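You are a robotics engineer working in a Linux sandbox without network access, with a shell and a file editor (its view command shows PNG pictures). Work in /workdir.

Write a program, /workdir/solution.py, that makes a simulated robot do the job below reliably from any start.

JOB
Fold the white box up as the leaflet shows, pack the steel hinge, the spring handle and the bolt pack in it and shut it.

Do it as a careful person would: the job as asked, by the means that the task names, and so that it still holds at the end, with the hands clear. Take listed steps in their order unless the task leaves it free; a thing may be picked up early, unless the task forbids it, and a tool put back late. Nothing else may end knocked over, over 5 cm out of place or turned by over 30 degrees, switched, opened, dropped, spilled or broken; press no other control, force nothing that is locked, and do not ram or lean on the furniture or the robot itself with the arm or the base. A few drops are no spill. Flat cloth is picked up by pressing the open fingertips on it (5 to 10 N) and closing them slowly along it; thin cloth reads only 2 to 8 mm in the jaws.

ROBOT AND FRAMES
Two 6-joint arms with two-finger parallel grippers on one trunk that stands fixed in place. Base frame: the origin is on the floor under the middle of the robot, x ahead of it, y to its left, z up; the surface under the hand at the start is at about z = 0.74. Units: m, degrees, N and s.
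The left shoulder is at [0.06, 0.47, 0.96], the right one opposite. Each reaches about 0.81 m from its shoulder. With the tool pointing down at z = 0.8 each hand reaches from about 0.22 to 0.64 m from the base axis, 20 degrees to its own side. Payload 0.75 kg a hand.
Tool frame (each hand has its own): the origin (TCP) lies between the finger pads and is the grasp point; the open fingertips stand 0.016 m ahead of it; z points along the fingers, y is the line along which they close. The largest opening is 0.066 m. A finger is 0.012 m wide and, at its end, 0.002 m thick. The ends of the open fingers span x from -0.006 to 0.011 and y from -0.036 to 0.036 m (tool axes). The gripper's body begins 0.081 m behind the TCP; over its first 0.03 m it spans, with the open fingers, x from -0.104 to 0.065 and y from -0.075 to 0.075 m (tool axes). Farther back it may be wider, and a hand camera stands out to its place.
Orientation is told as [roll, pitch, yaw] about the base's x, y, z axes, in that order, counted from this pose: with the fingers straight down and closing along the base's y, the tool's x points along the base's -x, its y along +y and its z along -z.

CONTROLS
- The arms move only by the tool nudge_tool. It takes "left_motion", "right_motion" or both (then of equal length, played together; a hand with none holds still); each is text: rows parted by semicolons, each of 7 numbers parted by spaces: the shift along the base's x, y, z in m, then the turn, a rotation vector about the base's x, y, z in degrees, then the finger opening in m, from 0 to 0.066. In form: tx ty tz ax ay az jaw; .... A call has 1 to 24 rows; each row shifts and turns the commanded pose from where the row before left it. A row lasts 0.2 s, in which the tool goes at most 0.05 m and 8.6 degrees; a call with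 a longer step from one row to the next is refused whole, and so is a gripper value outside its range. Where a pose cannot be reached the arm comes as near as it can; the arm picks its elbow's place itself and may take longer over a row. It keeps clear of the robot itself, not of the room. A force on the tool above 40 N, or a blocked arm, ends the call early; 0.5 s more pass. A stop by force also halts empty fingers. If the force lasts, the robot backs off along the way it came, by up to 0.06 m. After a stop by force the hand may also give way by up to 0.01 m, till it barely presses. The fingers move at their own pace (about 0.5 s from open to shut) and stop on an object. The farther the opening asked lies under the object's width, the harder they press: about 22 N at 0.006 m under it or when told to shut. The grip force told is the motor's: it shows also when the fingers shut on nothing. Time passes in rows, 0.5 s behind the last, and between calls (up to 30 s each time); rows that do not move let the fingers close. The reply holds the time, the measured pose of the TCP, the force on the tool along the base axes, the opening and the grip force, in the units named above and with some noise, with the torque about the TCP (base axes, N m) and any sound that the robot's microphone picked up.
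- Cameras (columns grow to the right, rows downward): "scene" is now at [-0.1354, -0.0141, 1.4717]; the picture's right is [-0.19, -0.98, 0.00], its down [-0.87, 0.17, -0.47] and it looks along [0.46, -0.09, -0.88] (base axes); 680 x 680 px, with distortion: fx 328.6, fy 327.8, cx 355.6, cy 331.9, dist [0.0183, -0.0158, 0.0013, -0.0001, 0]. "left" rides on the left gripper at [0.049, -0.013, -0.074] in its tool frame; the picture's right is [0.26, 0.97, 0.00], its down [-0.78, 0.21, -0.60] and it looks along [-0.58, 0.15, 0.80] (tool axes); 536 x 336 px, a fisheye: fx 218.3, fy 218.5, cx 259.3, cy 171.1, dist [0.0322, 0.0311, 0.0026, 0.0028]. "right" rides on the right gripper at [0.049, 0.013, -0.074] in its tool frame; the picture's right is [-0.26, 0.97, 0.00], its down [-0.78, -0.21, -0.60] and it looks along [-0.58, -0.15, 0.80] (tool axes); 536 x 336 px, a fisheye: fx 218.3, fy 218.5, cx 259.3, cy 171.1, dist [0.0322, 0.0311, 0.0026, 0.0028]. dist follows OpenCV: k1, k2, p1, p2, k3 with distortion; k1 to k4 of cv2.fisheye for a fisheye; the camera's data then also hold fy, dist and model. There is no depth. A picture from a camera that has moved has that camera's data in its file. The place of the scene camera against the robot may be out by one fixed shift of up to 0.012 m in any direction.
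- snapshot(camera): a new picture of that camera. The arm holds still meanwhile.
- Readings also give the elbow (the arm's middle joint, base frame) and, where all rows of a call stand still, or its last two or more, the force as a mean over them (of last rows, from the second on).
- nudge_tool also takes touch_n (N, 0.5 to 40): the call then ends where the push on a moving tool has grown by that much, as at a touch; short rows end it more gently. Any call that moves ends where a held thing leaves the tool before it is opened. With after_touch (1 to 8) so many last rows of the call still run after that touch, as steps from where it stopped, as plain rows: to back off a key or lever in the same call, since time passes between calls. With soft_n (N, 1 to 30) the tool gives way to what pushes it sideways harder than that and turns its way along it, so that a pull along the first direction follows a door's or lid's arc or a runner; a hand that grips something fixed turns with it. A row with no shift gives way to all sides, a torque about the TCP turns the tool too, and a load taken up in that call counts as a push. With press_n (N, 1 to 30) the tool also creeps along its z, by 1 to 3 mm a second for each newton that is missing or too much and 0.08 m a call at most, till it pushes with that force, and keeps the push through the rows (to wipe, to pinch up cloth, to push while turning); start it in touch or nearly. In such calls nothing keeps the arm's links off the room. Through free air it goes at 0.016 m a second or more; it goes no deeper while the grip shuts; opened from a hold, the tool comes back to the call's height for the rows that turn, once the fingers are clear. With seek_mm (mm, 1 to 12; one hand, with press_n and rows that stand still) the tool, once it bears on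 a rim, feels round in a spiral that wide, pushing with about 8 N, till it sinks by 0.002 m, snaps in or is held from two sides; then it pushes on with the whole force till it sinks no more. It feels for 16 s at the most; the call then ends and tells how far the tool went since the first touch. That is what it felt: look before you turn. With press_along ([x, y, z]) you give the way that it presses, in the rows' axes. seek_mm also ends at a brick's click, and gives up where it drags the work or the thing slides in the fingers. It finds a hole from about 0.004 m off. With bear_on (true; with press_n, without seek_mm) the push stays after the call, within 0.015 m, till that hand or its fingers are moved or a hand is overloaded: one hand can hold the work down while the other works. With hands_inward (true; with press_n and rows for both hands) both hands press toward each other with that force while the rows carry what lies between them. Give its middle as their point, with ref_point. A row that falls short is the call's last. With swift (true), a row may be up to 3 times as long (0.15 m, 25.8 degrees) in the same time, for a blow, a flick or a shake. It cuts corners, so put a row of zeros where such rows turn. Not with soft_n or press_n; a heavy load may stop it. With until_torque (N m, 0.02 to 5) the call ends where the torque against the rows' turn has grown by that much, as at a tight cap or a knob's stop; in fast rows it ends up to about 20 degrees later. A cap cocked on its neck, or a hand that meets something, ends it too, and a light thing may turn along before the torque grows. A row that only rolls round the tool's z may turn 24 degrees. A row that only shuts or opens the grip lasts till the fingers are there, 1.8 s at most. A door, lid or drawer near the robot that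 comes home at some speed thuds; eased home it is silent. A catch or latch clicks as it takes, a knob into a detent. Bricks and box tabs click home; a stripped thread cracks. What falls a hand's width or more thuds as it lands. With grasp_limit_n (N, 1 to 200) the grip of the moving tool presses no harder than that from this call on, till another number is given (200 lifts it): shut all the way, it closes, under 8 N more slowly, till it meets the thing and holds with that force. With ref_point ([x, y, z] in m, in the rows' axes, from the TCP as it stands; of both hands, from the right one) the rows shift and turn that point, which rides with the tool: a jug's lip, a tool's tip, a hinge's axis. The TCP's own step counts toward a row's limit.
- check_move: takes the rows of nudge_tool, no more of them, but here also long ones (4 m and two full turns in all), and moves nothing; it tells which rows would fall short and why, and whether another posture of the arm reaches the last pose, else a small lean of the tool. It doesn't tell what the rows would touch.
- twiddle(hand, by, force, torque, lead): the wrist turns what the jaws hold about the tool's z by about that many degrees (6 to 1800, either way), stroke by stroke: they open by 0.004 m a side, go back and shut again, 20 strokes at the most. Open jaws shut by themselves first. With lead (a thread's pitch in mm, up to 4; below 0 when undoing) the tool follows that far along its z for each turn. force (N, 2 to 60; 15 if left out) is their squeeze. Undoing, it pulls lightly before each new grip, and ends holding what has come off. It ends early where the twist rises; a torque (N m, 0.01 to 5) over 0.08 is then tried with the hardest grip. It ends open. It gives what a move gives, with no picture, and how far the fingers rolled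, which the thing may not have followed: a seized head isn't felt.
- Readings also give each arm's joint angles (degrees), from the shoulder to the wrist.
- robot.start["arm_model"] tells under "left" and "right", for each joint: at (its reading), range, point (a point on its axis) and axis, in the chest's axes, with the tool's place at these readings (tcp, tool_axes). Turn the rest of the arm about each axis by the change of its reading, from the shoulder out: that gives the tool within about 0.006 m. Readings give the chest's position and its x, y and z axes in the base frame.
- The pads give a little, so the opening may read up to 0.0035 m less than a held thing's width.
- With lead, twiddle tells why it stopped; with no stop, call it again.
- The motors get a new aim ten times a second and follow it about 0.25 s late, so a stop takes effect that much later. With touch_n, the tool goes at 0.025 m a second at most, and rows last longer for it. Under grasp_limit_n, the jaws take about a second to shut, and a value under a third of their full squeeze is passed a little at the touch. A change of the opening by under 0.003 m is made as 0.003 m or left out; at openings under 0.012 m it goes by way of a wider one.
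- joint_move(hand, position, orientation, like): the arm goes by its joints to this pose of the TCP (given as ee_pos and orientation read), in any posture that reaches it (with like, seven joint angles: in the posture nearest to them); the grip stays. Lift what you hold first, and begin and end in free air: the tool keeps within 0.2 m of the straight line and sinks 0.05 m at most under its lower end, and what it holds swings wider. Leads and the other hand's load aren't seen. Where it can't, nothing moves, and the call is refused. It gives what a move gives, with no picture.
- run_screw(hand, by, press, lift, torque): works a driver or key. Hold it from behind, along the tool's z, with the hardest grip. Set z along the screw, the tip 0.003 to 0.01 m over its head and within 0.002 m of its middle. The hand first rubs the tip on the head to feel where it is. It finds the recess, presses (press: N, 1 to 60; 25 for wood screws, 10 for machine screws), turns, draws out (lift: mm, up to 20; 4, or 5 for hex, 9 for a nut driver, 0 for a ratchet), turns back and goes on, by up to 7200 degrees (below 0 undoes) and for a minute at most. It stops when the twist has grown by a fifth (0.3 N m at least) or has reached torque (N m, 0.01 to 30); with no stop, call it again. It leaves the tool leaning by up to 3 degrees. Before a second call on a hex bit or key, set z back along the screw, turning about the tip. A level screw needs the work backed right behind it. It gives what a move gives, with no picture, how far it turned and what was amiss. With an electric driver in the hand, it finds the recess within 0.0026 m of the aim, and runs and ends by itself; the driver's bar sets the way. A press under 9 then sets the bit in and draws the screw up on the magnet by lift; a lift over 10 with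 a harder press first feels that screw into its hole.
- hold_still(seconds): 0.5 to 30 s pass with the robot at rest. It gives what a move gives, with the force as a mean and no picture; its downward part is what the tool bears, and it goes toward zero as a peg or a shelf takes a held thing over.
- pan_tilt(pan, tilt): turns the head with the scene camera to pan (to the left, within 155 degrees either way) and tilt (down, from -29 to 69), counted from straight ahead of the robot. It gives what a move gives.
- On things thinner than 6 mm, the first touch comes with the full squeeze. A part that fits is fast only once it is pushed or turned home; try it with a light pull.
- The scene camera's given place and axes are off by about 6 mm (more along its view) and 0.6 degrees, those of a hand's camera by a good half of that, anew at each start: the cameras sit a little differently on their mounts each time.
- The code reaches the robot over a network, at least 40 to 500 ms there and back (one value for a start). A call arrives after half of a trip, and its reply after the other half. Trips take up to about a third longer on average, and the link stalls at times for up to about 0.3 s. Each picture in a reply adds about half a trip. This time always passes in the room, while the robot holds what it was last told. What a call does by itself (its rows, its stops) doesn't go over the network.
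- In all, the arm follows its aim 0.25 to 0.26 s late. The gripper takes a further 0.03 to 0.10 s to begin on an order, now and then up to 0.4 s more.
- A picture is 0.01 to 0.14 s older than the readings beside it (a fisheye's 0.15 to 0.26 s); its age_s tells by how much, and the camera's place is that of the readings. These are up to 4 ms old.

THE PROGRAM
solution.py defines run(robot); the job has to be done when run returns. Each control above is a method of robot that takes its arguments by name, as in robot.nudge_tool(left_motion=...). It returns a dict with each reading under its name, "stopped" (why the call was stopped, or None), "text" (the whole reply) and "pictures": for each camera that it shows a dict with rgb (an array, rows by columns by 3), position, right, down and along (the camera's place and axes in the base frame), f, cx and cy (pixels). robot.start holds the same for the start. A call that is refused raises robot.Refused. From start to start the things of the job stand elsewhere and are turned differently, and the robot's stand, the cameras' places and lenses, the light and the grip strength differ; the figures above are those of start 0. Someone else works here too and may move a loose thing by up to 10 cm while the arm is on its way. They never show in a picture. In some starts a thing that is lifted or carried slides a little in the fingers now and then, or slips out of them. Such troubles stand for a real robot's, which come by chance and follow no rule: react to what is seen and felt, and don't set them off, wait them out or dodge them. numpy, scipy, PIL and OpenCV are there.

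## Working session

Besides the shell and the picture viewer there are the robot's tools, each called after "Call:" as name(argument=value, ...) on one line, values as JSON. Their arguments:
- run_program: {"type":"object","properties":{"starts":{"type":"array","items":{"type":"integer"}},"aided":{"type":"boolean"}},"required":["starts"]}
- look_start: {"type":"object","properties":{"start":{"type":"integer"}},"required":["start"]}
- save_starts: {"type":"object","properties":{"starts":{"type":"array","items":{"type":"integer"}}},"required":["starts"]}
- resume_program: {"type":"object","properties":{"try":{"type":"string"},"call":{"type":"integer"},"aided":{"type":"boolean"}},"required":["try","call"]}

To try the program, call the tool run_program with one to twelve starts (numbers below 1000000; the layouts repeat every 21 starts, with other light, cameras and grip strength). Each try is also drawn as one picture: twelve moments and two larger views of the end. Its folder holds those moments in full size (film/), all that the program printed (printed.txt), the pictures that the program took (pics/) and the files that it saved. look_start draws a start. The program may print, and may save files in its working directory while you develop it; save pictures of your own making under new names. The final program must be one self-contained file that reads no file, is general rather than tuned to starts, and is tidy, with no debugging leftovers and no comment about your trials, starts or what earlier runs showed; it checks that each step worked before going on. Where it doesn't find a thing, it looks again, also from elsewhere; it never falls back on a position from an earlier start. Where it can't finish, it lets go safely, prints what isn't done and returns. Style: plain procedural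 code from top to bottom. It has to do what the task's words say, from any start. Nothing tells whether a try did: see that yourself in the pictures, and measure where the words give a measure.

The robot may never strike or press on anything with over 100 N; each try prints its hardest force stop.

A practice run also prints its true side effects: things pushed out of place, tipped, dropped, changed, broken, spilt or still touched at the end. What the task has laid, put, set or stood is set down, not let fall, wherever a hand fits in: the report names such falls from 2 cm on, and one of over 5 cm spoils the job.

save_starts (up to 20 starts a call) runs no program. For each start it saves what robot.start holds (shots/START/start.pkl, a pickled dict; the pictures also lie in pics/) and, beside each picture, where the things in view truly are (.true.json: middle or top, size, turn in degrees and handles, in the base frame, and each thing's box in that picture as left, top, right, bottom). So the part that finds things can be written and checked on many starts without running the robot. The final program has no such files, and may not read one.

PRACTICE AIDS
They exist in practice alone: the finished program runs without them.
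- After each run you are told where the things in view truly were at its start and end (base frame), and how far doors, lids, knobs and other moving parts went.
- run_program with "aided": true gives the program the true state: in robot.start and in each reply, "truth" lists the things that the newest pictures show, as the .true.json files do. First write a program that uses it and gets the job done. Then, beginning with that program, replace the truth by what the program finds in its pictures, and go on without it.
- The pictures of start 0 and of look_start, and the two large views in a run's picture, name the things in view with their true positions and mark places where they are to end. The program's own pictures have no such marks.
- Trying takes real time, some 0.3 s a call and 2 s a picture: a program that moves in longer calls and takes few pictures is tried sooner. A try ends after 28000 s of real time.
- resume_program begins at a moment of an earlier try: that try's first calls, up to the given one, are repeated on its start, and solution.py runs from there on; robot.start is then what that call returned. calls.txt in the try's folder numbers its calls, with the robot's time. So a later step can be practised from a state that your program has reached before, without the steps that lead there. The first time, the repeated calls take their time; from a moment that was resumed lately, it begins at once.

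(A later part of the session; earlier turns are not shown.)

```bash
cd /workdir; cat dev/b_see.py
```

```text
# ---------------------------------------------------------------- the box's shape

def strip(x0, y0, x1, y1):
    return [(x0, -y0), (x1, -y1), (x1, y1), (x0, y0)]


def list_panels():
    """For each panel: what it hangs on, a point of that crease, the way out from it, its outline when flat."""
    tab = [(191.5, 31), (194.5, 33), (194.5, 62), (191.5, 64), (191.5, 82), (141.5, 82)]
    panels = {
        'base': (None, (0, 0), (1, 0), strip(-81.5, 86.5, 81.5, 86.5)),
        'front wall': ('base', (81.5, 0), (1, 0), strip(81.5, 86.5, 134.5, 86.5)),
        'wall top': ('front wall', (134.5, 0), (1, 0), strip(134.5, 84.5, 141.5, 84.5)),
        'inner wall': ('wall top', (141.5, 0), (1, 0), [(x, -y) for x, y in tab[::-1]] + tab),
        'back wall': ('base', (-81.5, 0), (-1, 0), strip(-81.5, 86.5, -134.5, 86.5)),
        'lid': ('back wall', (-134.5, 0), (-1, 0), strip(-134.5, 82.5, -287.5, 82.5)),
        'flap': ('lid', (-287.5, 0), (-1, 0), strip(-287.5, 80, -331.5, 68))}
    ear = np.array([(78.3, 89.5), (136.8, 89.5), (136.8, 128), (118, 138), (78.3, 138)])
    wall = np.array([(78.3, 86.5), (78.3, 139.5), (-78.3, 139.5), (-78.3, 86.5)])
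    wing = np.array([(-140, 82.5), (-146, 100), (-165, 116), (-190, 127), (-264, 127), (-283, 82.5)])
    for side, sy in SIDES.items():
        panels[side + ' side'] = ('base', (0, 86.5 * sy), (0, sy), wall * (1, sy))
        panels[side + ' wing'] = ('lid', (0, 82.5 * sy), (0, sy), wing * (1, sy))
        for end, sx in ENDS.items():
            panels[f'{side} {end} ear'] = (side + ' side', (78.3 * sx, 0), (sx, 0), ear * (sx, sy))
    return panels


def draw_blank():
    """The flat blank in half millimetres, each panel by its number from 1 on."""
    sheet = np.zeros((600, 1120), np.uint8)
    for number, outline in OUTLINES:
        cv2.fillPoly(sheet, [np.round((outline + SHEET_ORIGIN) * 2).astype(np.int32)], number + 1)
    for slot in SLOTS:
        cv2.fillPoly(sheet, [np.round((slot + SHEET_ORIGIN) * 2).astype(np.int32)], 0)
    return sheet


def panel_at(points):
    column, row = np.moveaxis(np.clip((points[..., :2] + SHEET_ORIGIN) * 2 + 0.5, 0, (1119, 599)).astype(int), -1, 0)
    return SHEET[row, column].astype(int) - 1


def sample_edges():
    """Points along all edges: their panel, place on the flat blank, way out, and whether the edge is a cut."""
    samples = []
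    for number, outline in OUTLINES + [(0, slot) for slot in SLOTS]:
        for a, b in zip(outline, np.roll(outline, -1, 0)):
            length = np.linalg.norm(b - a)
            out = np.array([b[1] - a[1], a[0] - b[0]]) / length
            for part in (np.arange(length // 7) + 0.5) / max(length // 7, 1):
                point = a + (b - a) * part
                way = out if panel_at(point - 1.2 * out) == number else -out
                samples.append((number, (*point, 1.5), (*way, 0), panel_at(point + 1.2 * way) < 0))
    return [np.array(column) for column in zip(*samples)]


SIDES = {'near': 1, 'far': -1}
ENDS = {'front': 1, 'back': -1}
PANELS = list_panels()
NUMBER = {name: number for number, name in enumerate(PANELS)}
ALL_PANELS = range(len(PANELS))
OUTLINES = [(NUMBER[name], np.array(panel[3], float)) for name, panel in PANELS.items()]
SLOTS = [np.array([(72.3, 29.5), (76.8, 29.5), (76.8, 65.5), (72.3, 65.5)]) * (1, sy) for sy in (1, -1)]
SHEET_ORIGIN = np.array([350, 150])
SHEET = draw_blank()
EDGE_PANEL, EDGE_POINT, EDGE_OUT, EDGE_CUT = sample_edges()


def panel_frames(frame, folds):
    """Turn and shift that take each panel from the flat blank (mm) to the base frame (mm)."""
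    turns, shifts = [frame[1]], [1000 * frame[0]]
    for name, (parent, crease, out, _) in list(PANELS.items())[1:]:
        fold, crease = rot((out[1], -out[0], 0), folds[name]), np.array([*crease, 1.5])
        turns.append(turns[NUMBER[parent]] @ fold)
        shifts.append(shifts[NUMBER[parent]] + turns[NUMBER[parent]] @ (crease - fold @ crease))
    return np.array(turns), np.array(shifts)


def placed(frames, panel, flat):
    return (np.einsum('...ij,...j->...i', frames[0][panel], flat) + frames[1][panel]) / 1000


def first_hit(frames, eye, points):
    """How far beyond each point (mm; negative before it) the line of sight first meets the card."""
    turns, shifts = frames
    start = np.einsum('kji,kj->ki', turns, 1000 * eye - shifts)[:, None]
    rays = 1000 * (points - eye) @ turns
    part = (1.5 - start[..., 2]) / (rays[..., 2] + 1e-9)
    hit = (panel_at(start + part[..., None] * rays) == np.arange(len(turns))[:, None]) & (part > 0)
    return (np.where(hit, part, np.inf).min(0) - 1) * np.linalg.norm(rays[0], axis=1)


def hanging_on(names):
    """The numbers of these panels and of all that hang on them."""
    names = set(names)
    for name, panel in PANELS.items():
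        if panel[0] in names:
            names.add(name)
    return [NUMBER[name] for name in names]


def level_frame(box):
    return box[0], rz(box[1])


# ---------------------------------------------------------------- pictures

def corrected(axes, eye, errors):
    return Rotation.from_rotvec(errors[:3], degrees=True).as_matrix() @ axes, eye + errors[3:] / 1000


def camera_place(view, errors):
    """A camera's axes (as rows) and place, given the errors of its arm and its mount."""
    camera = view['camera']
    if camera == 'scene':
        return corrected(*S['mount'][camera], errors)
    tcp, tool = forward(camera, view['joints'] + joint_error(errors, view['load']))
    axes, eye = corrected(*S['mount'][camera], errors[10:])
    return axes @ tool.T, tcp + tool @ eye


def project(view, points, place=None):
    axes, eye = place or view['place']
    x, y, z = np.moveaxis((points - eye) @ axes.T, -1, 0)
    k = view['dist']
    if view['model'] == 'fisheye':
        off_axis = np.hypot(x, y) + 1e-9
        angle = np.arctan2(off_axis, z)
        scale = angle * np.polyval([k[3], k[2], k[1], k[0], 1], angle ** 2) / off_axis
        u, v = x * scale, y * scale
    else:
        x, y = x / z, y / z
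        r2 = np.minimum(x * x + y * y, 3)
        scale = np.polyval([k[4], k[1], k[0], 1], r2)
        u = x * scale + 2 * k[2] * x * y + k[3] * (r2 + 2 * x * x)
        v = y * scale + 2 * k[3] * x * y + k[2] * (r2 + 2 * y * y)
    return np.stack([u * view['f'] + view['cx'], v * view['fy'] + view['cy']], -1)


def sample(image, pixels):
    return map_coordinates(image, [pixels[..., 1], pixels[..., 0]], order=1, output=np.float32)


def robot_mask(view):
    """The pixels of the scene camera that the arms or the robot's deck may cover."""
    mask = np.zeros(view['rgb'].shape[:2], np.uint8)
    for hand in HANDS:
        middles, radii = balls(hand, true_joints(hand), opening(hand))
        sizes = view['f'] * (radii + 0.008) / ((middles - view['place'][1]) @ view['place'][0][2])
        for pixel, size in zip(project(view, middles), sizes):
            cv2.circle(mask, tuple(int(v) for v in pixel), int(size + 1), 1, -1)
    deck = [(DECK_FRONT + 0.008, y, DECK_TOP) for y in np.linspace(-0.7, 0.5, 9)] + [(0, 0.5, DECK_TOP), (0, -0.7, DECK_TOP)]
    return cv2.fillPoly(mask, [project(view, np.array(deck)).astype(np.int32)], 1) > 0


def finger_mask(view):
    """The pixels of a hand's camera that show the robot or lie outside its lens's circle."""
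    rows, columns = np.indices(view['dark'].shape)
    _, blobs = cv2.connectedComponents(cv2.morphologyEx(view['dark'].astype(np.uint8), cv2.MORPH_OPEN, disc(5)))
    rim = np.hypot(columns - view['cx'], rows - view['cy']) > 245
    joined = np.isin(blobs, np.r_[blobs[rim], blobs[0], blobs[-1]]) & (blobs > 0)
    return rim | (cv2.dilate(joined.astype(np.uint8), disc(7)) > 0)


def wood_colour(view, colour):
    """The table's colour in this camera, from the brownest part of where the table is."""
    pixels = project(view, on_table(*np.mgrid[0:0.6:0.006, 0.23:0.6:0.006]))
    seen = np.stack([sample(colour[..., k], pixels).ravel() for k in range(3)], -1)
    seen = seen[seen[:, 0] > 0.4 * np.percentile(seen[:, 0], 90)]
    tint = np.log(seen[:, 2] / seen[:, 0])
    return np.median(seen[np.abs(tint - np.percentile(tint, 20)) < 0.12], 0)


def interpret(picture, camera):
    """The picture with its camera's place and with maps of what its pixels show."""
    view = dict(picture, camera=camera, rgb=np.asarray(picture['rgb']))
    if camera != 'scene':
        view['joints'] = inverse(camera, *reading(camera))
        view['load'] = gravity(camera, view['joints'])
    view['place'] = camera_place(view, S['errors'][camera])
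    colour = cv2.GaussianBlur(view['rgb'].astype(np.float32), (0, 0), 0.8) + 4
    if camera not in S['wood']:
        S['wood'][camera] = wood_colour(view, colour)
    red, green, blue = np.moveaxis(np.log(colour / S['wood'][camera]), -1, 0)
    view['tint'] = blue - red
    view['blue'] = cv2.GaussianBlur(view['rgb'][..., 2].astype(np.float32), (0, 0), 0.5) + 4
    view['card'] = (view['tint'] > 0.2) & (blue > (-0.1 if camera == 'scene' else 0.4))
    view['yellow'] = (view['tint'] < -0.5) & (green > -0.4)
    view['wood'] = (np.abs(view['tint']) < 0.2) & (red > -0.7)
    view['dark'] = (red < -0.35) & (view['tint'] > 0.12) | (red < -0.9)
    view['clear'] = ~(robot_mask(view) if camera == 'scene' else finger_mask(view))
    return view


def take(camera):
    return interpret(S['robot'].snapshot(camera=camera)['pictures'][camera], camera)


def strongest_fall(image, pixels, normals, window, allowed):
    """Along each normal, the allowed place where the image falls most, and whether it is a distinct one."""
    offsets = np.arange(-window - 0.5, window + 0.6, 0.5)
    line = pixels[:, None] + offsets[:, None] * normals[:, None]
    inside, outside = sample(image, line - normals[:, None]), sample(image, line + normals[:, None])
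    fall = inside - outside
    peak = (fall[:, 1:-1] >= fall[:, :-2]) & (fall[:, 1:-1] > fall[:, 2:]) & (fall > 0.07 * (inside + outside))[:, 1:-1]
    peak &= allowed(line - 2 * normals[:, None], line + 2 * normals[:, None])[:, 1:-1]
    best = 1 + (peak * fall[:, 1:-1] * (2 - np.abs(offsets[1:-1]) / window)).argmax(1)
    before, top, after = (fall[np.arange(len(best)), best + k] for k in (-1, 0, 1))
    fine = 0.25 * (before - after) / np.minimum(before - 2 * top + after, -1e-6)
    return pixels + (offsets[best] + fine)[:, None] * normals, peak.any(1)


def level_plane(middle, reach, cell, height):
    offsets = np.arange(-reach, reach + 1, cell) / 1000
    return np.stack(np.broadcast_arrays(middle[0] + offsets, middle[1] + offsets[:, None], TABLE + height / 1000), -1)


def disc(size):
    return cv2.getStructuringElement(cv2.MORPH_ELLIPSE, (int(size) | 1,) * 2)


def best_match(plane, marks, cell, shapes):
    """Where in the plane and at which heading a shape best covers the marks, and how well (1 at the most)."""
    best = (-np.inf,)
    for heading, polygons in shapes:
        half = int((max(np.abs(polygon).max() for polygon in polygons) + 14) / cell)
        fine = np.zeros((6 * half + 3,) * 2, np.uint8)
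        for polygon in polygons:
            cv2.fillPoly(fine, [np.round(8 * (3 * (polygon / cell + half) + 1)).astype(np.int32)], 1, shift=3)
        body = cv2.resize(fine.astype(np.float32), (2 * half + 1,) * 2, interpolation=cv2.INTER_AREA)
        rim = cv2.dilate(body, disc(24 / cell)) - body
        pattern = 0.6 * body / body.sum() - 0.4 * rim / rim.sum()
        scores = cv2.matchTemplate(np.pad(marks.astype(np.float32), half), pattern, cv2.TM_CCORR)
        _, score, _, (i, j) = cv2.minMaxLoc(scores)
        best = max(best, (score, plane[j, i, 0], plane[j, i, 1], heading))
    return (np.array([best[1], best[2], TABLE]), best[3]), best[0]


def shadow(eye, points, middle, height):
    """Points as seen from the eye on a level plane, in mm from a place in that plane."""
    part = (eye[2] - TABLE - height / 1000) / np.maximum(eye[2] - points[:, 2:], 0.02)
    return 1000 * (eye + (points - eye) * part - middle)[:, :2]


# ---------------------------------------------------------------- finding the box

def seek_box(view, box, reach, turn):
    """The box's rough place within reach mm and turn degrees of a guess, and how well it fits there."""
    shapes = []
    for heading in box[1] + np.arange(-turn, turn + 1, 2.5):
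        frames = panel_frames((box[0], rz(heading)), S['folds'])
        corners = [placed(frames, number, np.c_[outline, np.full(len(outline), 1.5)]) for number, outline in OUTLINES]
        shapes.append((heading, [shadow(view['place'][1], points, box[0], 2) for points in corners]))
    plane = level_plane(box[0], reach + 340, 4, 2)
    marks = sample((2.0 * view['card'] - 1) * view['clear'], project(view, plane))
    along, across = table_place(plane)
    return best_match(plane, marks * (across < 0.64) * (along < S['end']), 4, shapes)[0]


def visible_edges(view, frames, panels):
    """The edge points of these panels that the view shows, and whether card lies behind them."""
    eye = view['place'][1]
    chosen = np.isin(EDGE_PANEL, panels)
    panel, flat, cut = EDGE_PANEL[chosen], EDGE_POINT[chosen], EDGE_CUT[chosen]
    out, face = np.einsum('nij,nj->ni', frames[0][panel], EDGE_OUT[chosen]), frames[0][panel][..., 2]
    middle = placed(frames, panel, flat)
    sight = middle - eye
    across = unit(np.cross(np.cross(out, face), sight))
    probe = across * np.sign((across * out).sum(1, keepdims=True)) * np.linalg.norm(sight, axis=1)[:, None] / view['f']
    flat = flat - 1.5 * UP * np.sign((sight * face).sum(1, keepdims=True))
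    point = placed(frames, panel, flat)
    pixel = project(view, point)
    normal = unit(project(view, point + probe) - pixel)
    hits = first_hit(frames, eye, np.concatenate([middle + k * probe for k in (0, -2.5, 1.2, 2.5)])).reshape(4, -1)
    backed = np.isfinite(hits[2:]).any(0)
    lined = cut & ((out * unit(sight)).sum(1) < -0.35)
    shown = (hits[0] > -7) & np.isfinite(hits[1]) & (lined | ~backed) & (sample(view['clear'], pixel) > 0.99)
    return panel[shown], flat[shown], pixel[shown], normal[shown], backed[shown]


def match_outline(view, frames, panels, window):
    """Points of the box's outline, each with the card's edge next to it in the picture; also how many were sought."""
    def card_ends(inner, outer):
        return (sample(view['card'], inner) > 0.5) & (sample(~view['card'] & view['clear'], outer) > 0.5)

    panel, flat, pixel, normal, backed = visible_edges(view, frames, panels)
    target, found = strongest_fall(view['blue'], pixel, normal, window, card_ends)
    found &= ~backed
    return (panel[found], flat[found], target[found], normal[found]), np.count_nonzero(~backed)


def misses(view, frames, matches, place=None):
    panel, flat, target, normal = matches
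    return ((project(view, placed(frames, panel, flat), place) - target) * normal).sum(1)


def fit_box(view, box, panels, free=(), windows=(5, 3, 2), level=True):
    """Draw the model onto the picture's edges. Gives the place, the folds, the edges that fit, and their share."""
    def state(x):
        tilt = Rotation.from_rotvec(x[3:6], degrees=True).as_matrix()
        folds = {**S['folds'], **{name: S['folds'][name] + change for name, change in zip(free, x[6:])}}
        return (box[0] + x[:3] / 1000, tilt @ rz(box[1])), folds

    doubt = np.array(([30, 30, 0.01, 0.01, 0.01, 10] if level else [30, 30, 30, 10, 10, 10]) + [20] * len(free))
    x = np.zeros(len(doubt))
    for window in windows:
        matches, sought = match_outline(view, panel_frames(*state(x)), panels, window)
        x = least_squares(lambda x: np.r_[misses(view, panel_frames(*state(x)), matches), x / doubt], x,
                          loss='cauchy', f_scale=window / 4, x_scale=doubt, max_nfev=15).x
    good = np.abs(misses(view, panel_frames(*state(x)), matches)) < 1
    found = np.r_[box[0][:2] + x[:2] / 1000, TABLE], box[1] + x[5]
    return found, state(x)[1], tuple(part[good] for part in matches), good.sum() / max(sought, 30)


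def edge_evidence(view, folds):
    """How much more speaks for than against the box's edges lying where these folds put them.

    Against other card, a cut edge shows as a line of its brown core.
    """
    _, _, pixel, normal, backed = visible_edges(view, panel_frames(level_frame(S['box']), folds), ALL_PANELS)
    across = pixel + np.array([-2, -1, 0, 0.7, 1.4, 2.7])[:, None, None] * normal
    tint, blue = sample(view['tint'], across), sample(view['blue'], across)
    card = sample(view['card'], across)
    line = card[5] * ((tint[0] + tint[5]) / 2 - tint[2:5].min(0)) / 0.08
    step = np.maximum((tint[1] - tint[4]) / 0.35, np.log(blue[1] / (blue[4] + 1e-3) + 1e-3) / 0.9)
    return (card[0] * np.where(backed, 3 * np.clip(line, 0, 1), 2 * np.clip(step, 0, 1)) - 1 - 0.4 * backed).sum()


def scan_folds(view, ranges):
    """The angles, out of a range for each named fold, that best suit the view."""
    grid = np.stack(np.meshgrid(*ranges.values()), -1).reshape(-1, len(ranges))
    scores = [edge_evidence(view, {**S['folds'], **dict(zip(ranges, angles))}) for angles in grid]
    return dict(zip(ranges, grid[np.argmax(scores)].astype(float)))


# ---------------------------------------------------------------- calibration on the flat blank

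# The outline of an open fingertip as the hand's camera sees it, in tool axes (mm).
FINGERTIP = np.array([(11.5, 42.9, 0), (9.1, 33.3, 16), (-0.9, 33, 15.3), (-6.3, 34.4, 0)])

# How far off these are apt to be: joints (degrees), their give (degrees per N m), a camera's axes and place (mm).
ARM_DOUBT = np.array([1.5, 1.5, 1.5, 2.5, 2.5, 2.5, 0.1, 0.25, 2, 2, 0.35, 0.35, 0.35, 4, 4, 4])
SCENE_DOUBT = np.array([0.6, 0.6, 0.6, 8, 8, 8])


def finger_misses(hand, matches, errors):
    view, points, target, normal = matches
    return ((project(view, points, corrected(*S['mount'][hand], errors)) - target) * normal).sum(1)


def match_fingers(hand, views):
    """The open fingertips' outline, found where all of a hand's pictures are dark."""
    image = np.max([cv2.GaussianBlur(view['rgb'][..., 0].astype(np.float32), (0, 0), 0.6) for view in views], 0) + 4
    lines = [np.linspace(a, b, 8)[1:-1] for a, b in zip(FINGERTIP, FINGERTIP[1:])]
    lines = np.array([line * (1, side, 1) for side in (1, -1) for line in lines]) / 1000
    points, shift = lines.reshape(-1, 3), np.zeros(3)
    for window in (20, 12, 6, 3, 2):
        place = corrected(*S['mount'][hand], np.r_[0, 0, 0, shift])
        pixel = project(views[0], lines, place)
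        normal = unit(pixel[:, -1] - pixel[:, 0])[:, ::-1] * (1, -1)
        inward = pixel.reshape(2, -1, 2).mean(1).repeat(3, 0) - pixel.mean(1)
        normal = (normal * np.sign((normal * inward).sum(1, keepdims=True))).repeat(6, 0)
        target, found = strongest_fall(image, pixel.reshape(-1, 2), normal, window,
                                       lambda bright, dark: sample(image, bright) > 1.6 * sample(image, dark))
        matches = views[0], points[found], target[found], normal[found]
        shift = least_squares(lambda x: np.r_[finger_misses(hand, matches, np.r_[0, 0, 0, x]), x / 6], shift,
                              loss='cauchy', f_scale=window / 4).x
    return matches


def match_blank(view):
    """The flat blank's edges in a view whose camera may be well off its given place; None if they don't fit."""
    box = seek_box(view, S['box'], 50, 10)
    _, _, matches, share = fit_box(view, box, ALL_PANELS, windows=(14, 8, 4, 2, 2), level=False)
    return matches if share > 0.45 and len(matches[0]) > 40 else None


def calibrate():
    """Fit the errors of arms and cameras, and the blank's place in each survey, to all the surveys' pictures."""
    surveys = S['surveys']
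    fingers = {hand: match_fingers(hand, [view for _, seen in surveys for view, _ in seen if view['camera'] == hand])
               for hand in HANDS}

    def state(x):
        places = [(box[0] + (dx / 1000, dy / 1000, 0), box[1] + turn)
                  for (box, _), (dx, dy, turn) in zip(surveys, x[38:].reshape(-1, 3))]
        return {'left': x[:16], 'right': x[16:32], 'scene': x[32:38]}, places

    def residuals(x):
        errors, places = state(x)
        parts = [x / doubt] + [finger_misses(hand, fingers[hand], errors[hand][10:]) for hand in HANDS]
        for (middle, heading), (_, seen) in zip(places, surveys):
            for view, (_, flat, target, normal) in seen:
                place = camera_place(view, errors[view['camera']])
                pixel = project(view, middle + flat @ rz(heading).T / 1000, place)
                parts.append(((pixel - target) * normal).sum(1) * (1.5 if view['camera'] == 'scene' else 0.4))
        return np.concatenate(parts)

    doubt = np.r_[ARM_DOUBT, ARM_DOUBT, SCENE_DOUBT, [40, 40, 5] * len(surveys)]
    x = least_squares(residuals, np.zeros(len(doubt)), loss='soft_l1', x_scale=doubt, max_nfev=25).x
    S['errors'], places = state(x)
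    S['box'] = places[-1]


# ---------------------------------------------------------------- finding the table and the parts

# For each part: its length and width, the height of its outline, and the width at which it is gripped (mm).
PARTS = {'spring handle': (100, 24, 22, 22), 'steel hinge': (70, 50, 7, 16), 'bolt pack': (55, 40, 20, 40)}
TABLE_THICKNESS = 0.025


def measure_table(view):
    """How far across the table's near edge lies, and how far along its end."""
    along, across = np.mgrid[0.2:0.85:0.002, 0.1:0.6:0.002]
    top = sample(view['wood'], project(view, on_table(along, across))) > 0.5
    side = sample(view['wood'], project(view, on_table(along, across, -TABLE_THICKNESS))) > 0.5
    top, side = (cv2.morphologyEx(wood.astype(np.uint8), cv2.MORPH_OPEN, np.ones((7, 7))) for wood in (top, side))
    if side[50:200].any(1).mean() < 0.5:
        raise RuntimeError('the table is not in sight')
    S['edge'] = np.percentile(across[0][side[50:200].argmax(1)][side[50:200].any(1)], 35)
    S['end'] = np.median(along[-1, 0] - 0.002 * top[::-1, 70:].argmax(0))


def part_corners(name, place):
    length, width, height, _ = PARTS[name]
    corners = [(x * length, y * width, z * height) for x in (-0.5, 0, 0.5) for y in (-0.5, 0.5) for z in (0, 1)]
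    return place[0] + np.array(corners) @ rz(place[1]).T / 1000


def part_marks(view, name, plane, cell, on_card):
    """From 1 where the plane looks like that part to -1 where it doesn't; 0 where the view can't tell."""
    def blobs(marks, gaps, size=0):
        marks = cv2.morphologyEx(np.float32(marks), cv2.MORPH_CLOSE, disc(gaps / cell))
        return cv2.morphologyEx(marks, cv2.MORPH_OPEN, disc(size / cell))

    pixels = project(view, plane)
    dark, yellow, blue = (sample(view[key], pixels) for key in ('dark', 'yellow', 'blue'))
    card = first_hit(panel_frames(level_frame(S['box']), S['folds']), view['place'][1], plane.reshape(-1, 3))
    card = card.reshape(plane.shape[:2])
    if name != 'spring handle':
        marks = blobs(yellow, 14) if name == 'bolt pack' else blobs(dark, 8)
        marks, known = marks - blobs(marks, 0, 80), card > -8
    elif on_card:
        marks = blobs(blue < 0.65 * cv2.dilate(blue, disc(20 / cell)), 9)
        known = (card > -8) & np.isfinite(card) & (cv2.dilate(blobs(dark + yellow, 8, 32), disc(8 / cell)) < 0.5)
    else:
        marks = blobs(sample(view['tint'] > 0.17, pixels), 5)
        marks, known = marks - blobs(marks, 0, 38), cv2.erode(np.uint8(np.isinf(card)), disc(10 / cell))
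    along, across = table_place(plane)
    return (2 * marks - 1) * known * sample(view['clear'], pixels) * (across > S['edge'] - 0.04) * (across < 0.66) * (along < S['end'])


def seek_part(view, name, near, reach):
    """A part's middle and the heading of its long axis within about reach mm of a place; None if it isn't there."""
    height, best = PARTS[name][2] / 2, (0.5, None)
    for on_card in (False, True) if name == 'spring handle' else (False,):
        found = near, 0.0
        for cell, headings, around in ((3, np.arange(0, 180, 9), reach), (1.2, np.arange(-9, 10, 1.5), 10)):
            shapes = []
            for heading in found[1] + headings:
                outline = shadow(view['place'][1], part_corners(name, (found[0], heading)), found[0], height)
                # Only the middle of the shiny handle stands out, for its flanks mirror what it lies on.
                if name == 'spring handle':
                    outline = np.array(strip(-42, 9, 42, 9) if on_card else strip(-48, 7, 48, 7)) @ rz(heading)[:2, :2].T
                shapes.append((heading, [cv2.convexHull(outline.astype(np.float32))[:, 0]]))
            plane = level_plane(found[0], around + 70, cell, height)
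            found, score = best_match(plane, part_marks(view, name, plane, cell, on_card), cell, shapes)
        S.setdefault('score', []).append(score)
        best = max(best, (score, found), key=lambda match: match[0])
    return best[1]
```

```bash
cd /workdir; cat dev/c_job.py dev/z_run.py dev/dbg2.py dev/mk2.py dev/lg.py dev/tb.py
```

```text
# ---------------------------------------------------------------- looking

STANDBY = {'left': tips_at(np.array([0.30, 0.31, 0.96]), tool_axes(-33, 10, 57), OPEN),
           'right': tips_at(np.array([0.30, -0.39, 0.98]), tool_axes(18, 15, 108), OPEN)}

# Survey views: the place on the blank to look at, then which way, how far and how rolled the hand leans.
FIRST_SURVEY = {'left': [((110, 0), 0, 30, 0), ((110, 0), -25, 35, -35), ((110, 0), 20, 35, 40), ((130, 30), -10, 20, 10)],
                'right': [((60, 0), 0, 30, 0), ((60, 0), -20, 20, -50), ((60, 0), 0, 5, -90), ((80, 0), 30, 20, 50)]}
SECOND_SURVEY = {'left': [((60, 0), 20, 30, -20), ((60, 20), 0, 0, -45), ((60, 20), 0, 12, 45), ((100, 0), -50, 45, 45),
                          ((40, -30), -35, 30, 105), ((40, 0), 0, 0, 125)],
                 'right': [((0, -60), 50, 42, 10), ((20, -60), -45, 38, 0), ((20, -30), 0, 28, -90), ((-60, -40), 0, 0, -125),
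                           ((-60, -20), 0, 5, 20), ((-60, -30), 0, 0, 130)]}


def room(hand, pose, points=()):
    """How far (mm) the hand stays from the robot's deck, from the leaflet behind the table and from given points."""
    middles, radii = balls(hand, inverse(hand, *pose[:2]), pose[2])
    along, across = table_place(middles)
    gaps = [np.hypot(np.maximum(middles[:, 0] - DECK_FRONT, 0), np.maximum(middles[:, 2] - DECK_TOP, 0)),
            np.where(along < 0.42, 0.9 * (0.63 + 0.45 * (middles[:, 2] - TABLE) - across), 1),
            np.where(radii > 0.0165, middles[:, 2] - TABLE, 1)]
    if len(points):
        gaps.append(cdist(middles, points).min(1))
    return 1000 * (np.min(gaps, 0) - radii).min()


def viewpoint(hand, target, side, lean, roll, height=0.12):
    """A pose from which the hand's camera sees the target, drawn back as far as the arm's reach needs."""
    toward = heading_of(target - SHOULDER[hand])
    axes = tool_axes(toward + side, lean, toward + 90 + roll)
    tcp, _, _ = tips_at(target - axes[:, 2] * height / cos(lean), axes, OPEN)
    wrist = tcp - WRIST * axes[:, 2] - SHOULDER[hand]
    return tcp - unit(wrist * (1, 1, 0)) * max(np.linalg.norm(wrist) - 0.57, 0) * 1.1, axes, OPEN


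def view_from(hand, pose):
    go(**{hand: pose})
    wait(0.5)
    return take(hand)


def stand_by(*hands):
    go(**{hand: STANDBY[hand] for hand in hands})


def let_go():
    """Open both hands, draw them back along their fingers, raise them and put them out of the way."""
    S['anchored'] = False
    for hand in HANDS:
        take_stock(hand)
        tcp, axes, jaw = S['aim'][hand]
        if np.linalg.norm(tcp - STANDBY[hand][0]) > 0.05:
            jaw = min(OPEN, max(jaw, opening(hand) + 15))
            back = tcp - 0.06 * axes[:, 2]
            high = back + UP * np.clip(TABLE + 0.12 - back[2], 0, 0.12)
            for pose in ((tcp, axes, jaw), (back, axes, jaw), (high, axes, jaw)):
                try:
                    move_hand(hand, pose, step=12, rest=1)
                except RuntimeError as trouble:
                    print('While drawing back:', trouble)
        settle(hand)
        stand_by(hand)


def views_of(target):
    """Views of a place: from the head, again with the arms out of the way, then from each hand in turn."""
    yield take('scene')
    let_go()
    yield take('scene')
    for hand in HANDS:
        view = view_from(hand, viewpoint(hand, target, 0, 25, 0, 0.26))
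        stand_by(hand)
        yield view


def look(*scans, turn=30):
    """Find the box anew. Each scan gives ranges for some folds; their angles are measured together."""
    unsure = hanging_on(name for scan in scans for name in scan)
    sure = [number for number in NUMBER.values() if number not in unsure]
    for view in views_of(S['box'][0]):
        fits = [fit_box(view, guess, sure) for guess in (S['box'], seek_box(view, S['box'], 150, turn))]
        box, _, _, share = max(fits, key=lambda fit: fit[3])
        if share > 0.45:
            S['box'] = box
            for scan in scans:
                S['folds'].update(scan_folds(view, scan))
            return view
    raise RuntimeError('the box was not found')


def approach(**poses):
    """Bring the hands near their work, and make sure that the box still lies where it did."""
    go(**poses)
    view = take('scene')
    frames = panel_frames(level_frame(S['box']), S['folds'])
    (panels, *_), sought = match_outline(view, frames, ALL_PANELS, 3)
    if sought > 30 and len(panels) < 0.4 * sought:
        raise RuntimeError('the box has been moved')


def offset_from(box):
    """How far the box lies from that place: in mm along and across the table, and in degrees."""
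    return np.r_[1000 * np.array(table_place(S['box'][0] - box[0])), wrap(S['box'][1] - box[1])]


def survey(aims):
    """Picture the flat blank from several postures of each arm, and calibrate if it lay still meanwhile."""
    view = look()
    before, seen = S['box'], [(view, match_blank(view))]
    for hand in HANDS:
        for (x, y), side, lean, roll in aims[hand]:
            pose = viewpoint(hand, box_point((x, y, 0)), side, lean, roll)
            if ease(hand, pose) > 0 and room(hand, pose) > 10:
                view = view_from(hand, pose)
                seen.append((view, match_blank(view)))
        stand_by(hand)
    look()
    seen = [(view, matches) for view, matches in seen if matches]
    cameras = [view['camera'] for view, _ in seen]
    if np.abs(offset_from(before)).max() > 2.5 or 'scene' not in cameras or min(map(cameras.count, HANDS)) < 2:
        return False
    S['surveys'].append((before, seen))
    calibrate()
    for hand in HANDS:
        settle(hand)
    return True


def first_survey():
    stand_by(*HANDS)
    look(turn=90)
    return survey(FIRST_SURVEY)


def second_survey():
    return survey(SECOND_SURVEY)


# ---------------------------------------------------------------- carrying the parts

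# How far off a part's axis (degrees) the fingers may close, and so turn the part into line.
MOST_ASKEW = {'steel hinge': 30, 'spring handle': 40, 'bolt pack': 20}
LEANS, MOST_TILT = range(0, 53, 4), 28


def find_part(name, *views):
    """Where a part lies, on the table or on the card, in these views or else in new ones."""
    for view in chain(views, views_of(S['parts'].get(name, (on_table(0.38, 0.4),))[0])):
        place = seek_part(view, name, on_table(0.3, 0.42), 300)
        if place:
            S['parts'][name] = place
            return place
    raise RuntimeError(f'the {name} was not found')


def grip(name, middle, heading, lean, jaw, height=0, back=0):
    """The hand round a part that lies along a heading, leaning that way; so many mm higher and farther back."""
    axes = rz(heading) @ ry(-lean) @ FINGERS_DOWN
    tcp = middle - axes @ (0.004, 0, 0.006)
    lowest = min((axes @ (x, 0, TIP))[2] for x in (-0.001, 0.009))
    tcp[2] = TABLE - lowest + (height + (3 if name == 'steel hinge' else 1)) / 1000
    return tcp - back / 1000 * axes[:, 2], axes, jaw


def box_edges(box):
    return placed(panel_frames(level_frame(box), S['folds']), EDGE_PANEL, EDGE_POINT)


def plan_carry(name, goals):
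    """The best hand, turn against the part, leans at both ends and goal for carrying it, and the least room (mm) left."""
    def margin(hand, place, lean, jaw):
        low, middle, high = (grip(name, *place, lean, jaw, height) for height in (0, 20, 80))
        least = min(ease(hand, low), ease(hand, high), 15)
        return least if least < -20 else min(least, room(hand, low, points) + 4, room(hand, middle, points) + 4)

    (middle, heading), width = S['parts'][name], PARTS[name][3]
    others = [part_corners(other, place) for other, place in S['parts'].items() if other != name]
    points = np.concatenate([box_edges(S['box'])] + others)
    points = points[points[:, 2] > TABLE + 0.02]
    turns = [flip + skew for flip in (0, 180) for skew in range(-40, 41, 10) if abs(skew) <= MOST_ASKEW[name]]
    plans = []
    for hand in HANDS:
        ends = [(margin(hand, goal, lean, width + 6), rank, lean, goal) for rank, goal in enumerate(goals[hand]) for lean in LEANS]
        for turn, lean in product(turns, LEANS):
            first = margin(hand, (middle, heading + turn), lean, width + 24)
            for last, rank, end_lean, goal in ends if first > -30 else ():
                if 0 <= lean - end_lean <= MOST_TILT:
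                    cost = 0.1 * lean + 0.25 * (lean - end_lean) + 0.3 * abs(wrap(turn, 180)) + 0.5 * rank
                    plans.append((min(first, last) + (first + last) / 2 - cost, hand, turn, (lean, end_lean), goal, min(first, last)))
    return max(plans, key=lambda plan: plan[0], default=(0, None, 0, None, None, -np.inf))[1:]


def carry_part(name, hand, turn, leans, goal, floor, over):
    """Pick a part up, carry it so many mm over the table and set it down on a floor of that height.

    Where the hand leans less at the goal, the part's far end comes down first, and the part swivels between the pads.
    """
    def holding():
        return width - 8 < opening(hand) < width + 22

    (length, _, _, width), (middle, heading), (lean, end_lean) = PARTS[name], S['parts'][name], leans
    above = grip(name, middle, heading + turn, lean, OPEN, 25, 95)
    seen = seek_part(view_from(hand, above), name, middle, 20)
    if seen and np.linalg.norm(seen[0] - middle) < 0.02 and abs(wrap(seen[1] - heading, 180)) < 15:
        middle, heading = seen[0], heading + wrap(seen[1] - heading, 180)
    else:
        stand_by(hand)
        if np.linalg.norm(find_part(name)[0] - middle) > 0.005:
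            return
        go(**{hand: above})
    source, dip = (middle, heading + turn), length / 2 * sin(lean - end_lean)
    jaw = min(OPEN, width + 26 + abs(wrap(turn, 180)) / 2)
    feel_down(hand, [grip(name, *source, lean, jaw, 10, back) for back in (50, 0)])
    set_jaw(hand, 0)
    if holding():
        lift_off(hand, 20 * UP)
        move_hand(hand, grip(name, *source, lean, 0, over + dip), step=15)
        go(**{hand: grip(name, *goal, end_lean, 0, over + dip)})
        if holding():
            feel_down(hand, [grip(name, *goal, end_lean, 0, floor + 10)], 2 + dip / 6)
    set_jaw(hand, min(OPEN, max(width, opening(hand)) + 10))
    tcp, axes, jaw = S['aim'][hand]
    back = 0.04 * axes[:, 2]
    move_hand(hand, [(tcp + 0.03 * UP - back / 4, axes, jaw), (tcp + 0.08 * UP - back, axes, jaw)], step=15)
    settle(hand)
    stand_by(hand)


def work_places():
    """Where the box is to lie: for its first side, for its second, and for all the rest."""
    return [(on_table(along, S['edge'] + across), heading)
            for along, across, heading in ((0.26, 0.058, 51), (0.31, 0.072, 48), (0.275, 0.068, 78))]


def blend(a, b, part):
    return a[0] + (b[0] - a[0]) * part, a[1] + (b[1] - a[1]) * part


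def swept_by_work():
    """Points of the table that the blank will pass over, or the hand that lifts its far side."""
    stops = [S['box']] + work_places()
    points = [box_edges(blend(a, b, part))[::2] for a, b in zip(stops, stops[1:]) for part in np.linspace(0, 1, 7)]
    reach = np.stack(np.broadcast_arrays(*np.mgrid[-110:30:15, -235:-140:15], 0), -1).reshape(-1, 3)
    return np.concatenate(points + [stops[1][0] + reach @ rz(stops[1][1]).T / 1000])


def clearance(name, middles, headings, tree):
    """How far (mm) a part at each of these places would lie from the nearest of the points."""
    length, width = PARTS[name][:2]
    axis = np.stack([cos(headings), sin(headings)], -1) * (length - 0.6 * width) / 2000
    return 1000 * np.min([tree.query(middles[..., :2] + k * axis)[0] for k in (-1, -0.5, 0, 0.5, 1)], 0) - width / 2


def free_places(name, view, swept, enough):
    """For each hand, the free places on the table where it best reaches the part again; enough mm of room will do."""
    table = on_table(*np.mgrid[0.05:0.8:0.005, 0.15:0.7:0.005])
    taken = sample(~(view['wood'] & view['clear']), project(view, table)) > 0.7
    taken &= np.linalg.norm(table - S['parts'][name][0], axis=-1) > 0.065
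    along, across = table_place(table)
    taken |= (along < 0.13) | (along > S['end']) | (across < S['edge']) | (across > 0.64)
    tree = cKDTree(np.r_[table[taken], swept][:, :2])
    spots, places = table[::2, ::2][~taken[::2, ::2]], {hand: [] for hand in HANDS}
    for hand in HANDS:
        away = (spots - SHOULDER[hand])[:, :2]
        headings = heading_of(away.T)
        free = clearance(name, spots, headings, tree)
        worth = np.minimum(free, enough) - 150 * np.maximum(np.linalg.norm(away, axis=1) - 0.58, 0)
        worth[free < 14] = -np.inf
        while worth.max() > -np.inf and len(places[hand]) < 6:
            best = worth.argmax()
            places[hand] += [(spots[best], headings[best] + turn) for turn in (0, 180)]
            worth[np.linalg.norm(spots - spots[best], axis=1) < 0.045] = -np.inf
    return places


def clear_the_way():
    """Set aside those parts that lie where the box is to be folded."""
    for _ in range(10):
        view = look()
        measure_table(view)
        swept = swept_by_work()
        tree = cKDTree(swept[:, :2])
        in_way = [name for name in PARTS if clearance(name, *find_part(name, view), tree) < 12]
        if not in_way:
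            return True
        plans = [(name, *plan_carry(name, free_places(name, view, swept, 32))) for name in in_way]
        *plan, least = max(plans, key=lambda plan: min(plan[-1], 5))
        if least < -5:
            raise RuntimeError(f'the {plan[0]} is out of reach')
        carry_part(*plan, 0, 35)
    return False


# ---------------------------------------------------------------- the job

STEPS = [('measure the blank', first_survey), ('clear the way', clear_the_way), ('bring the blank to the edge', tow),
         ('measure the blank there', second_survey), ('raise the far side', raise_far_side),
         ('raise the near side', raise_near_side), ('fold the front ears in', fold_front_ears),
         ('fold the back ears in', fold_back_ears), ('roll the front wall', roll_front), ('click its tabs home', click_tabs),
         ('raise the back wall', raise_back_wall), ('fold the wings', crease_wings), ('fold the flap', crease_flap),
         ('pack the parts', pack), ('tuck the wings in', tuck_wings),
         ('tuck the flap in', tuck_flap), ('press the lid shut', press_lid)]


def given_place(picture):
    u, _, v = np.linalg.svd([picture['right'], picture['down'], picture['along']])
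    return u @ v, np.array(picture['position'], float)


def begin(robot):
    S.clear()
    S.update(robot=robot, reply=robot.start, heard=[], told={}, aim={}, way={}, wood={}, parts={}, surveys=[],
             errors={'left': np.zeros(16), 'right': np.zeros(16), 'scene': np.zeros(6)},
             mount={'scene': given_place(robot.start['pictures']['scene'])},
             box=(on_table(0.1, 0.4), 45.0), folds=dict.fromkeys(PANELS, 0.0), end=0.64, anchored=False)
    for hand in HANDS:
        (tcp, tool), (axes, eye) = reading(hand), given_place(robot.start['pictures'][hand])
        S['mount'][hand] = axes @ tool, (eye - tcp) @ tool
        S['aim'][hand] = tcp, tool, OPEN
    for hand in HANDS:
        settle(hand)


def carry_out(task, step):
    """Try a step until its own check says that it has worked."""
    for _ in range(3):
        try:
            if step():
                return True
            print(f'It did not yet work to {task}.')
        except (RuntimeError, S['robot'].Refused) as trouble:
            print(f'Trouble while trying to {task}: {trouble}')
        let_go()
    return False


def run(robot):
    begin(robot)
    for number, (task, step) in enumerate(STEPS):
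        if not carry_out(task, step):
            print('Not done:', '; '.join(task for task, _ in STEPS[number:]))
            return
    print('The box is folded, packed and shut.')


import pickle, base64, traceback, time
T = {}; LOG = []; STATES = {}; D = {'calls': 0}
SHORT = {'right side': 'RS', 'left side': 'LS', 'right front ear': 'RF', 'left front ear': 'LF', 'right back ear': 'RB', 'left back ear': 'LB', 'front wall': 'FW', 'wall top': 'WT', 'inner wall': 'IW', 'back wall': 'BW', 'lid': 'LID', 'left lid wing': 'LW', 'right lid wing': 'RW', 'lid flap': 'FL'}
MINE = dict(zip(['near side', 'far side', 'near front ear', 'far front ear', 'near back ear', 'far back ear', 'front wall', 'wall top', 'inner wall', 'back wall', 'lid', 'far wing', 'near wing', 'flap'], SHORT.values()))
def fmt(v, f='%.0f'): return ','.join(f % x for x in np.ravel(v))
def light(): return {k: v for k, v in S.items() if k not in ('robot', 'reply', 'surveys')}
def slim(r): return {k: v for k, v in r.items() if k not in ('pictures', 'text', 'truth', 'arm_model')}
class Proxy:
    def __init__(s, r): s.r = r; s.start = r.start; s.Refused = r.Refused
    def __getattr__(s, k):
        def f(**kw):
            rep = getattr(s.r, k)(**kw); D['calls'] += 1
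            for t in rep.get('truth', []): T[t['name'].replace('white box ', '')] = t
            if k == 'snapshot': LOG.append({'snap': kw['camera'], 'n': D['calls'], 'step': D.get('step'), 'pic': rep['pictures'][kw['camera']], 'rep': slim(S['reply']), 'T': dict(T), 'S': pickle.dumps(light())})
            else:
                odd = [l[:160] for l in rep['text'].split('\n') if l and not l.startswith(('clock', 'left_', 'right_', 'chest', 'head', 'stops so far')) and 'joints allow' not in l]
                if odd: print('   !!', D['calls'], odd)
            return rep
        return f
def true_box():
    t = T['white box']; return np.array([*t['centre'][:2], 0.74]), wrap(t['yaw'] - 90.0)
def tstate():
    if 'white box' not in T: return ''
    c, a = true_box()
    return 's%.0f n%.0f a%.0f%s ' % (*(1000 * np.array(table_place(c))), a, ' TILT%s' % T['white box']['tilt'] if T['white box']['tilt'] else '') + ' '.join('%s%.0f' % (v, T[k]['now']) for k, v in SHORT.items() if k in T and abs(T[k]['now']) > 1.5)
def hook(name, after):
    f = globals()[name]
    def g(*a, **k):
        r = f(*a, **k); after(r, *a, **k); return r
    globals()[name] = g
TRUE = {n: k for n, v in MINE.items() for k, w in SHORT.items() if v == w}
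def on_look(r, *scans, **k):
    e = ''; notes = []
    if 'white box' in T:
        off = offset_from(true_box())
        if D['step'] in ('first_survey', 'clear_the_way', 'tow', 'second_survey'): S['base'] = off
        e = fmt(off - S['base'])
        if CHEAT and np.abs(off - S['base']).max() > 6:
            c, a = true_box(); S['box'] = c + on_table(*S['base'][:2] / 1000) - on_table(0, 0), a + S['base'][2]; e += ' BADBOX'
    for n in [n for sc in scans for n in sc]:
        t = T.get(TRUE[n], {}).get('now'); bad = t is not None and abs(t - S['folds'][n]) > 10
        notes.append('%s~%.0f%s' % (MINE[n], S['folds'][n], '(BAD)' if bad else ''))
        if bad and CHEAT: S['folds'][n] = t
    line = '%3d look %s %s %s | %s' % (D['calls'], r['camera'][0], e, ' '.join(notes), tstate())
    if line[4:] != D.get('lastlook'): print(line)
    D['lastlook'] = line[4:]
def on_move(r, left=None, right=None, **k):
    s = '%3d   %s' % (D['calls'], tstate())
    for h, p in zip(HANDS, (left, right)):
        if p:
            tcp, R = actual(h); a = S['box'][1]
            s += ' | %s %s e %s F %s j%.0f' % (h[0], fmt(in_box_axes(tcp + TIP * R[:, 2])), fmt(rz(-a) @ (tcp - S['aim'][h][0]) * 1000), fmt(rz(-a) @ S['reply'][h + '_contact_force']), opening(h))
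    D.setdefault('trace', []).append(s)
def on_cal(r):
    S['base'] = offset_from(true_box()) if 'white box' in T else 0
    print('    cal views', [len(seen) for _, seen in S['surveys']], 'base', fmt(S['base'], '%.1f'), 'edge %.3f' % S.get('edge', 0))
def on_carry(r, name, hand, turn, lean, goal, *a):
    style = (turn, lean)
    t = T.get(name); print('%3d carry %s %s %s to %s' % (D['calls'], name, hand, style, fmt(1000 * np.array(table_place(goal[0])))), 'was off ' + fmt((np.array(t['centre'][:2]) - goal[0][:2]) * 1000) if t else '')
hook('look', on_look); hook('move', on_move); hook('calibrate', on_cal); hook('carry_part', on_carry)
_print = print
def print(*a):
    t = ' '.join(map(str, a))
    if any(k in t for k in ('BAD', 'Trouble', 'did not', 'FAILED', 'end ', 'Error', 'stopped', 'thud', 'While')): _print(t[:230].replace('(the readings are from after the stop); the commanded pose is now the measured one', ''))
    D.setdefault('trace', []).append('## ' + ' '.join(map(str, a)))
def run(robot):
    robot = Proxy(robot); names = [f.__name__ for _, f in STEPS]; todo = STAGES or names
    try:
        if RESUME:
            S.update(pickle.loads(base64.b64decode(RESUME[1]))); D['calls'] = S.pop('calls'); S.update(robot=robot, reply=robot.start, surveys=[])
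            todo = STAGES or names[names.index(RESUME[0]):]
        else: begin(robot)
        for name in todo:
            STATES[name] = pickle.dumps(dict(light(), calls=D['calls'])); D['step'] = name; print('==', name, D['calls'])
            if not carry_out(name, globals()[name]): print('FAILED', name); break
        STATES['end'] = pickle.dumps(dict(light(), calls=D['calls']))
    except Exception: print(traceback.format_exc()[-900:])
    print('end', D['calls'], tstate(), ' '.join(S['heard']))
    pickle.dump(LOG, open('log.pkl', 'wb')); pickle.dump(STATES, open('states.pkl', 'wb')); open('trace.txt', 'w').write('\n'.join(D.get('trace', [])))
    if not RESUME: pickle.dump([(b, [({k: v for k, v in view.items() if not (isinstance(v, np.ndarray) and v.ndim == 2)}, m) for view, m in seen]) for b, seen in S['surveys']], open('surveys.pkl', 'wb'))
#!/usr/bin/env python3
"""mk2.py [-r RUN STAGE] [-t stage,stage] [-f final] [-x extra.py]"""
import sys,pickle,base64,glob,py_compile,argparse
a=argparse.ArgumentParser();a.add_argument('-r',nargs=2);a.add_argument('-t');a.add_argument('-f',action='store_true');a.add_argument('-x');a.add_argument('-c',action='store_true');a=a.parse_args()
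src=''.join(open('/workdir/dev/'+f).read() for f in ['a_kin.py','b_see.py','c_job.py','d_fold.py','z_run.py']+([a.x] if a.x else [])+([] if a.f else ['dbg2.py']))
if not a.f:
    res=None
    if a.r:
        d=sorted(glob.glob('/workdir/runs/%s*'%a.r[0]))[0]; st=pickle.load(open(d+'/states.pkl','rb'))[a.r[1]]
        res=(a.r[1],base64.b64encode(st).decode()); print('try',d.split('/')[-1],'call',pickle.loads(st)['calls'])
    src+='\nCHEAT = %r'%a.c
    src+='\nRESUME = %r\nSTAGES = %r\n'%(res,a.t.split(',') if a.t else None)
open('/workdir/solution.py','w').write(src); py_compile.compile('/workdir/solution.py',doraise=True)
exec(open('/workdir/dev/tb.py').read())
def load(run):
    return pickle.load(open(sorted(glob.glob('/workdir/runs/%s*'%run))[0]+'/log.pkl','rb'))
def enter(e):
    S.clear(); S.update(pickle.loads(e['S'])); S['reply']=e['rep']; v=interpret(e['pic'],e['snap'])
    tf={n:0.0 for n in PANELS}; tf.update({TN[k]:t['now'] for k,t in e['T'].items() if k in TN})
    b=tbox(e['T']); base=S.get('base',np.zeros(3))
    return v,(b[0]+on_table(*base[:2]/1000)-on_table(0,0),b[1]+base[2]),tf
def crop(view,at,z=4,size=(150,110)):
    c=project(view,at)-np.array(size)/2
    return cv2.warpAffine(view['rgb'][:,:,::-1].copy(),np.array([[z,0,-z*c[0]],[0,z,-z*c[1]]]),(size[0]*z,size[1]*z),flags=cv2.INTER_CUBIC)
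import pickle,glob,json,time,sys
exec(open('/workdir/dev/a_kin.py').read()+open('/workdir/dev/b_see.py').read()+open('/workdir/dev/c_job.py').read()+open('/workdir/dev/d_fold.py').read())
np.set_printoptions(precision=2,suppress=True,linewidth=200)
TN={'right side':'near side','left side':'far side','right front ear':'near front ear','left front ear':'far front ear','right back ear':'near back ear','left back ear':'far back ear','front wall':'front wall','wall top':'wall top','inner wall':'inner wall','back wall':'back wall','lid':'lid','left lid wing':'far wing','right lid wing':'near wing','lid flap':'flap'}
def given(p):
    u,_,v=np.linalg.svd([p['right'],p['down'],p['along']]); return u@v,np.array(p['position'],float)
def boot(st):
    S.clear(); S.update(reply=st,errors={'left':np.zeros(16),'right':np.zeros(16),'scene':np.zeros(6)},wood={},parts={},edge=0.191,end=0.62,folds={n:0.0 for n in PANELS},mount={'scene':given(st['pictures']['scene'])})
    for h in HANDS:
        p,R=reading(h); a,e=given(st['pictures'][h]); S['mount'][h]=(a@R,R.T@(e-p))
def shot(s):
    st=pickle.load(open(f'/workdir/shots/{s}/start.pkl','rb')); boot(st)
    return st,{t['name']:t for t in json.load(open(glob.glob(f'/workdir/shots/{s}/pics/*scene.true.json')[0]))['things']}
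def tbox(T): t=T['white box']; return np.array([*t['centre'][:2],TABLE]),wrap(t['yaw']-90)
def overlay(view,box,folds,z=3,size=(180,150),at=None):
    fr=panel_frames(level_frame(box) if np.ndim(box[1])==0 else box,folds); pa,fl,px,no,ba=visible_edges(view,fr,range(15))
    c=project(view,at if at is not None else box[0]+[0,-0.04,0.03])-np.array(size)/2
    im=cv2.warpAffine(view['rgb'][:,:,::-1].copy(),np.array([[z,0,-z*c[0]],[0,z,-z*c[1]]]),(size[0]*z,size[1]*z),flags=cv2.INTER_CUBIC)
    for p,b in zip(px,ba): cv2.circle(im,tuple(np.round((p-c)*z).astype(int).tolist()),1,(255,0,0) if b else (0,0,255),-1)
    return im
def sheet(ims,cols):
    while len(ims)%cols: ims.append(ims[0]*0)
    cv2.imwrite('/workdir/dev/m.png',np.vstack([np.hstack(ims[i:i+cols]) for i in range(0,len(ims),cols)]))
```

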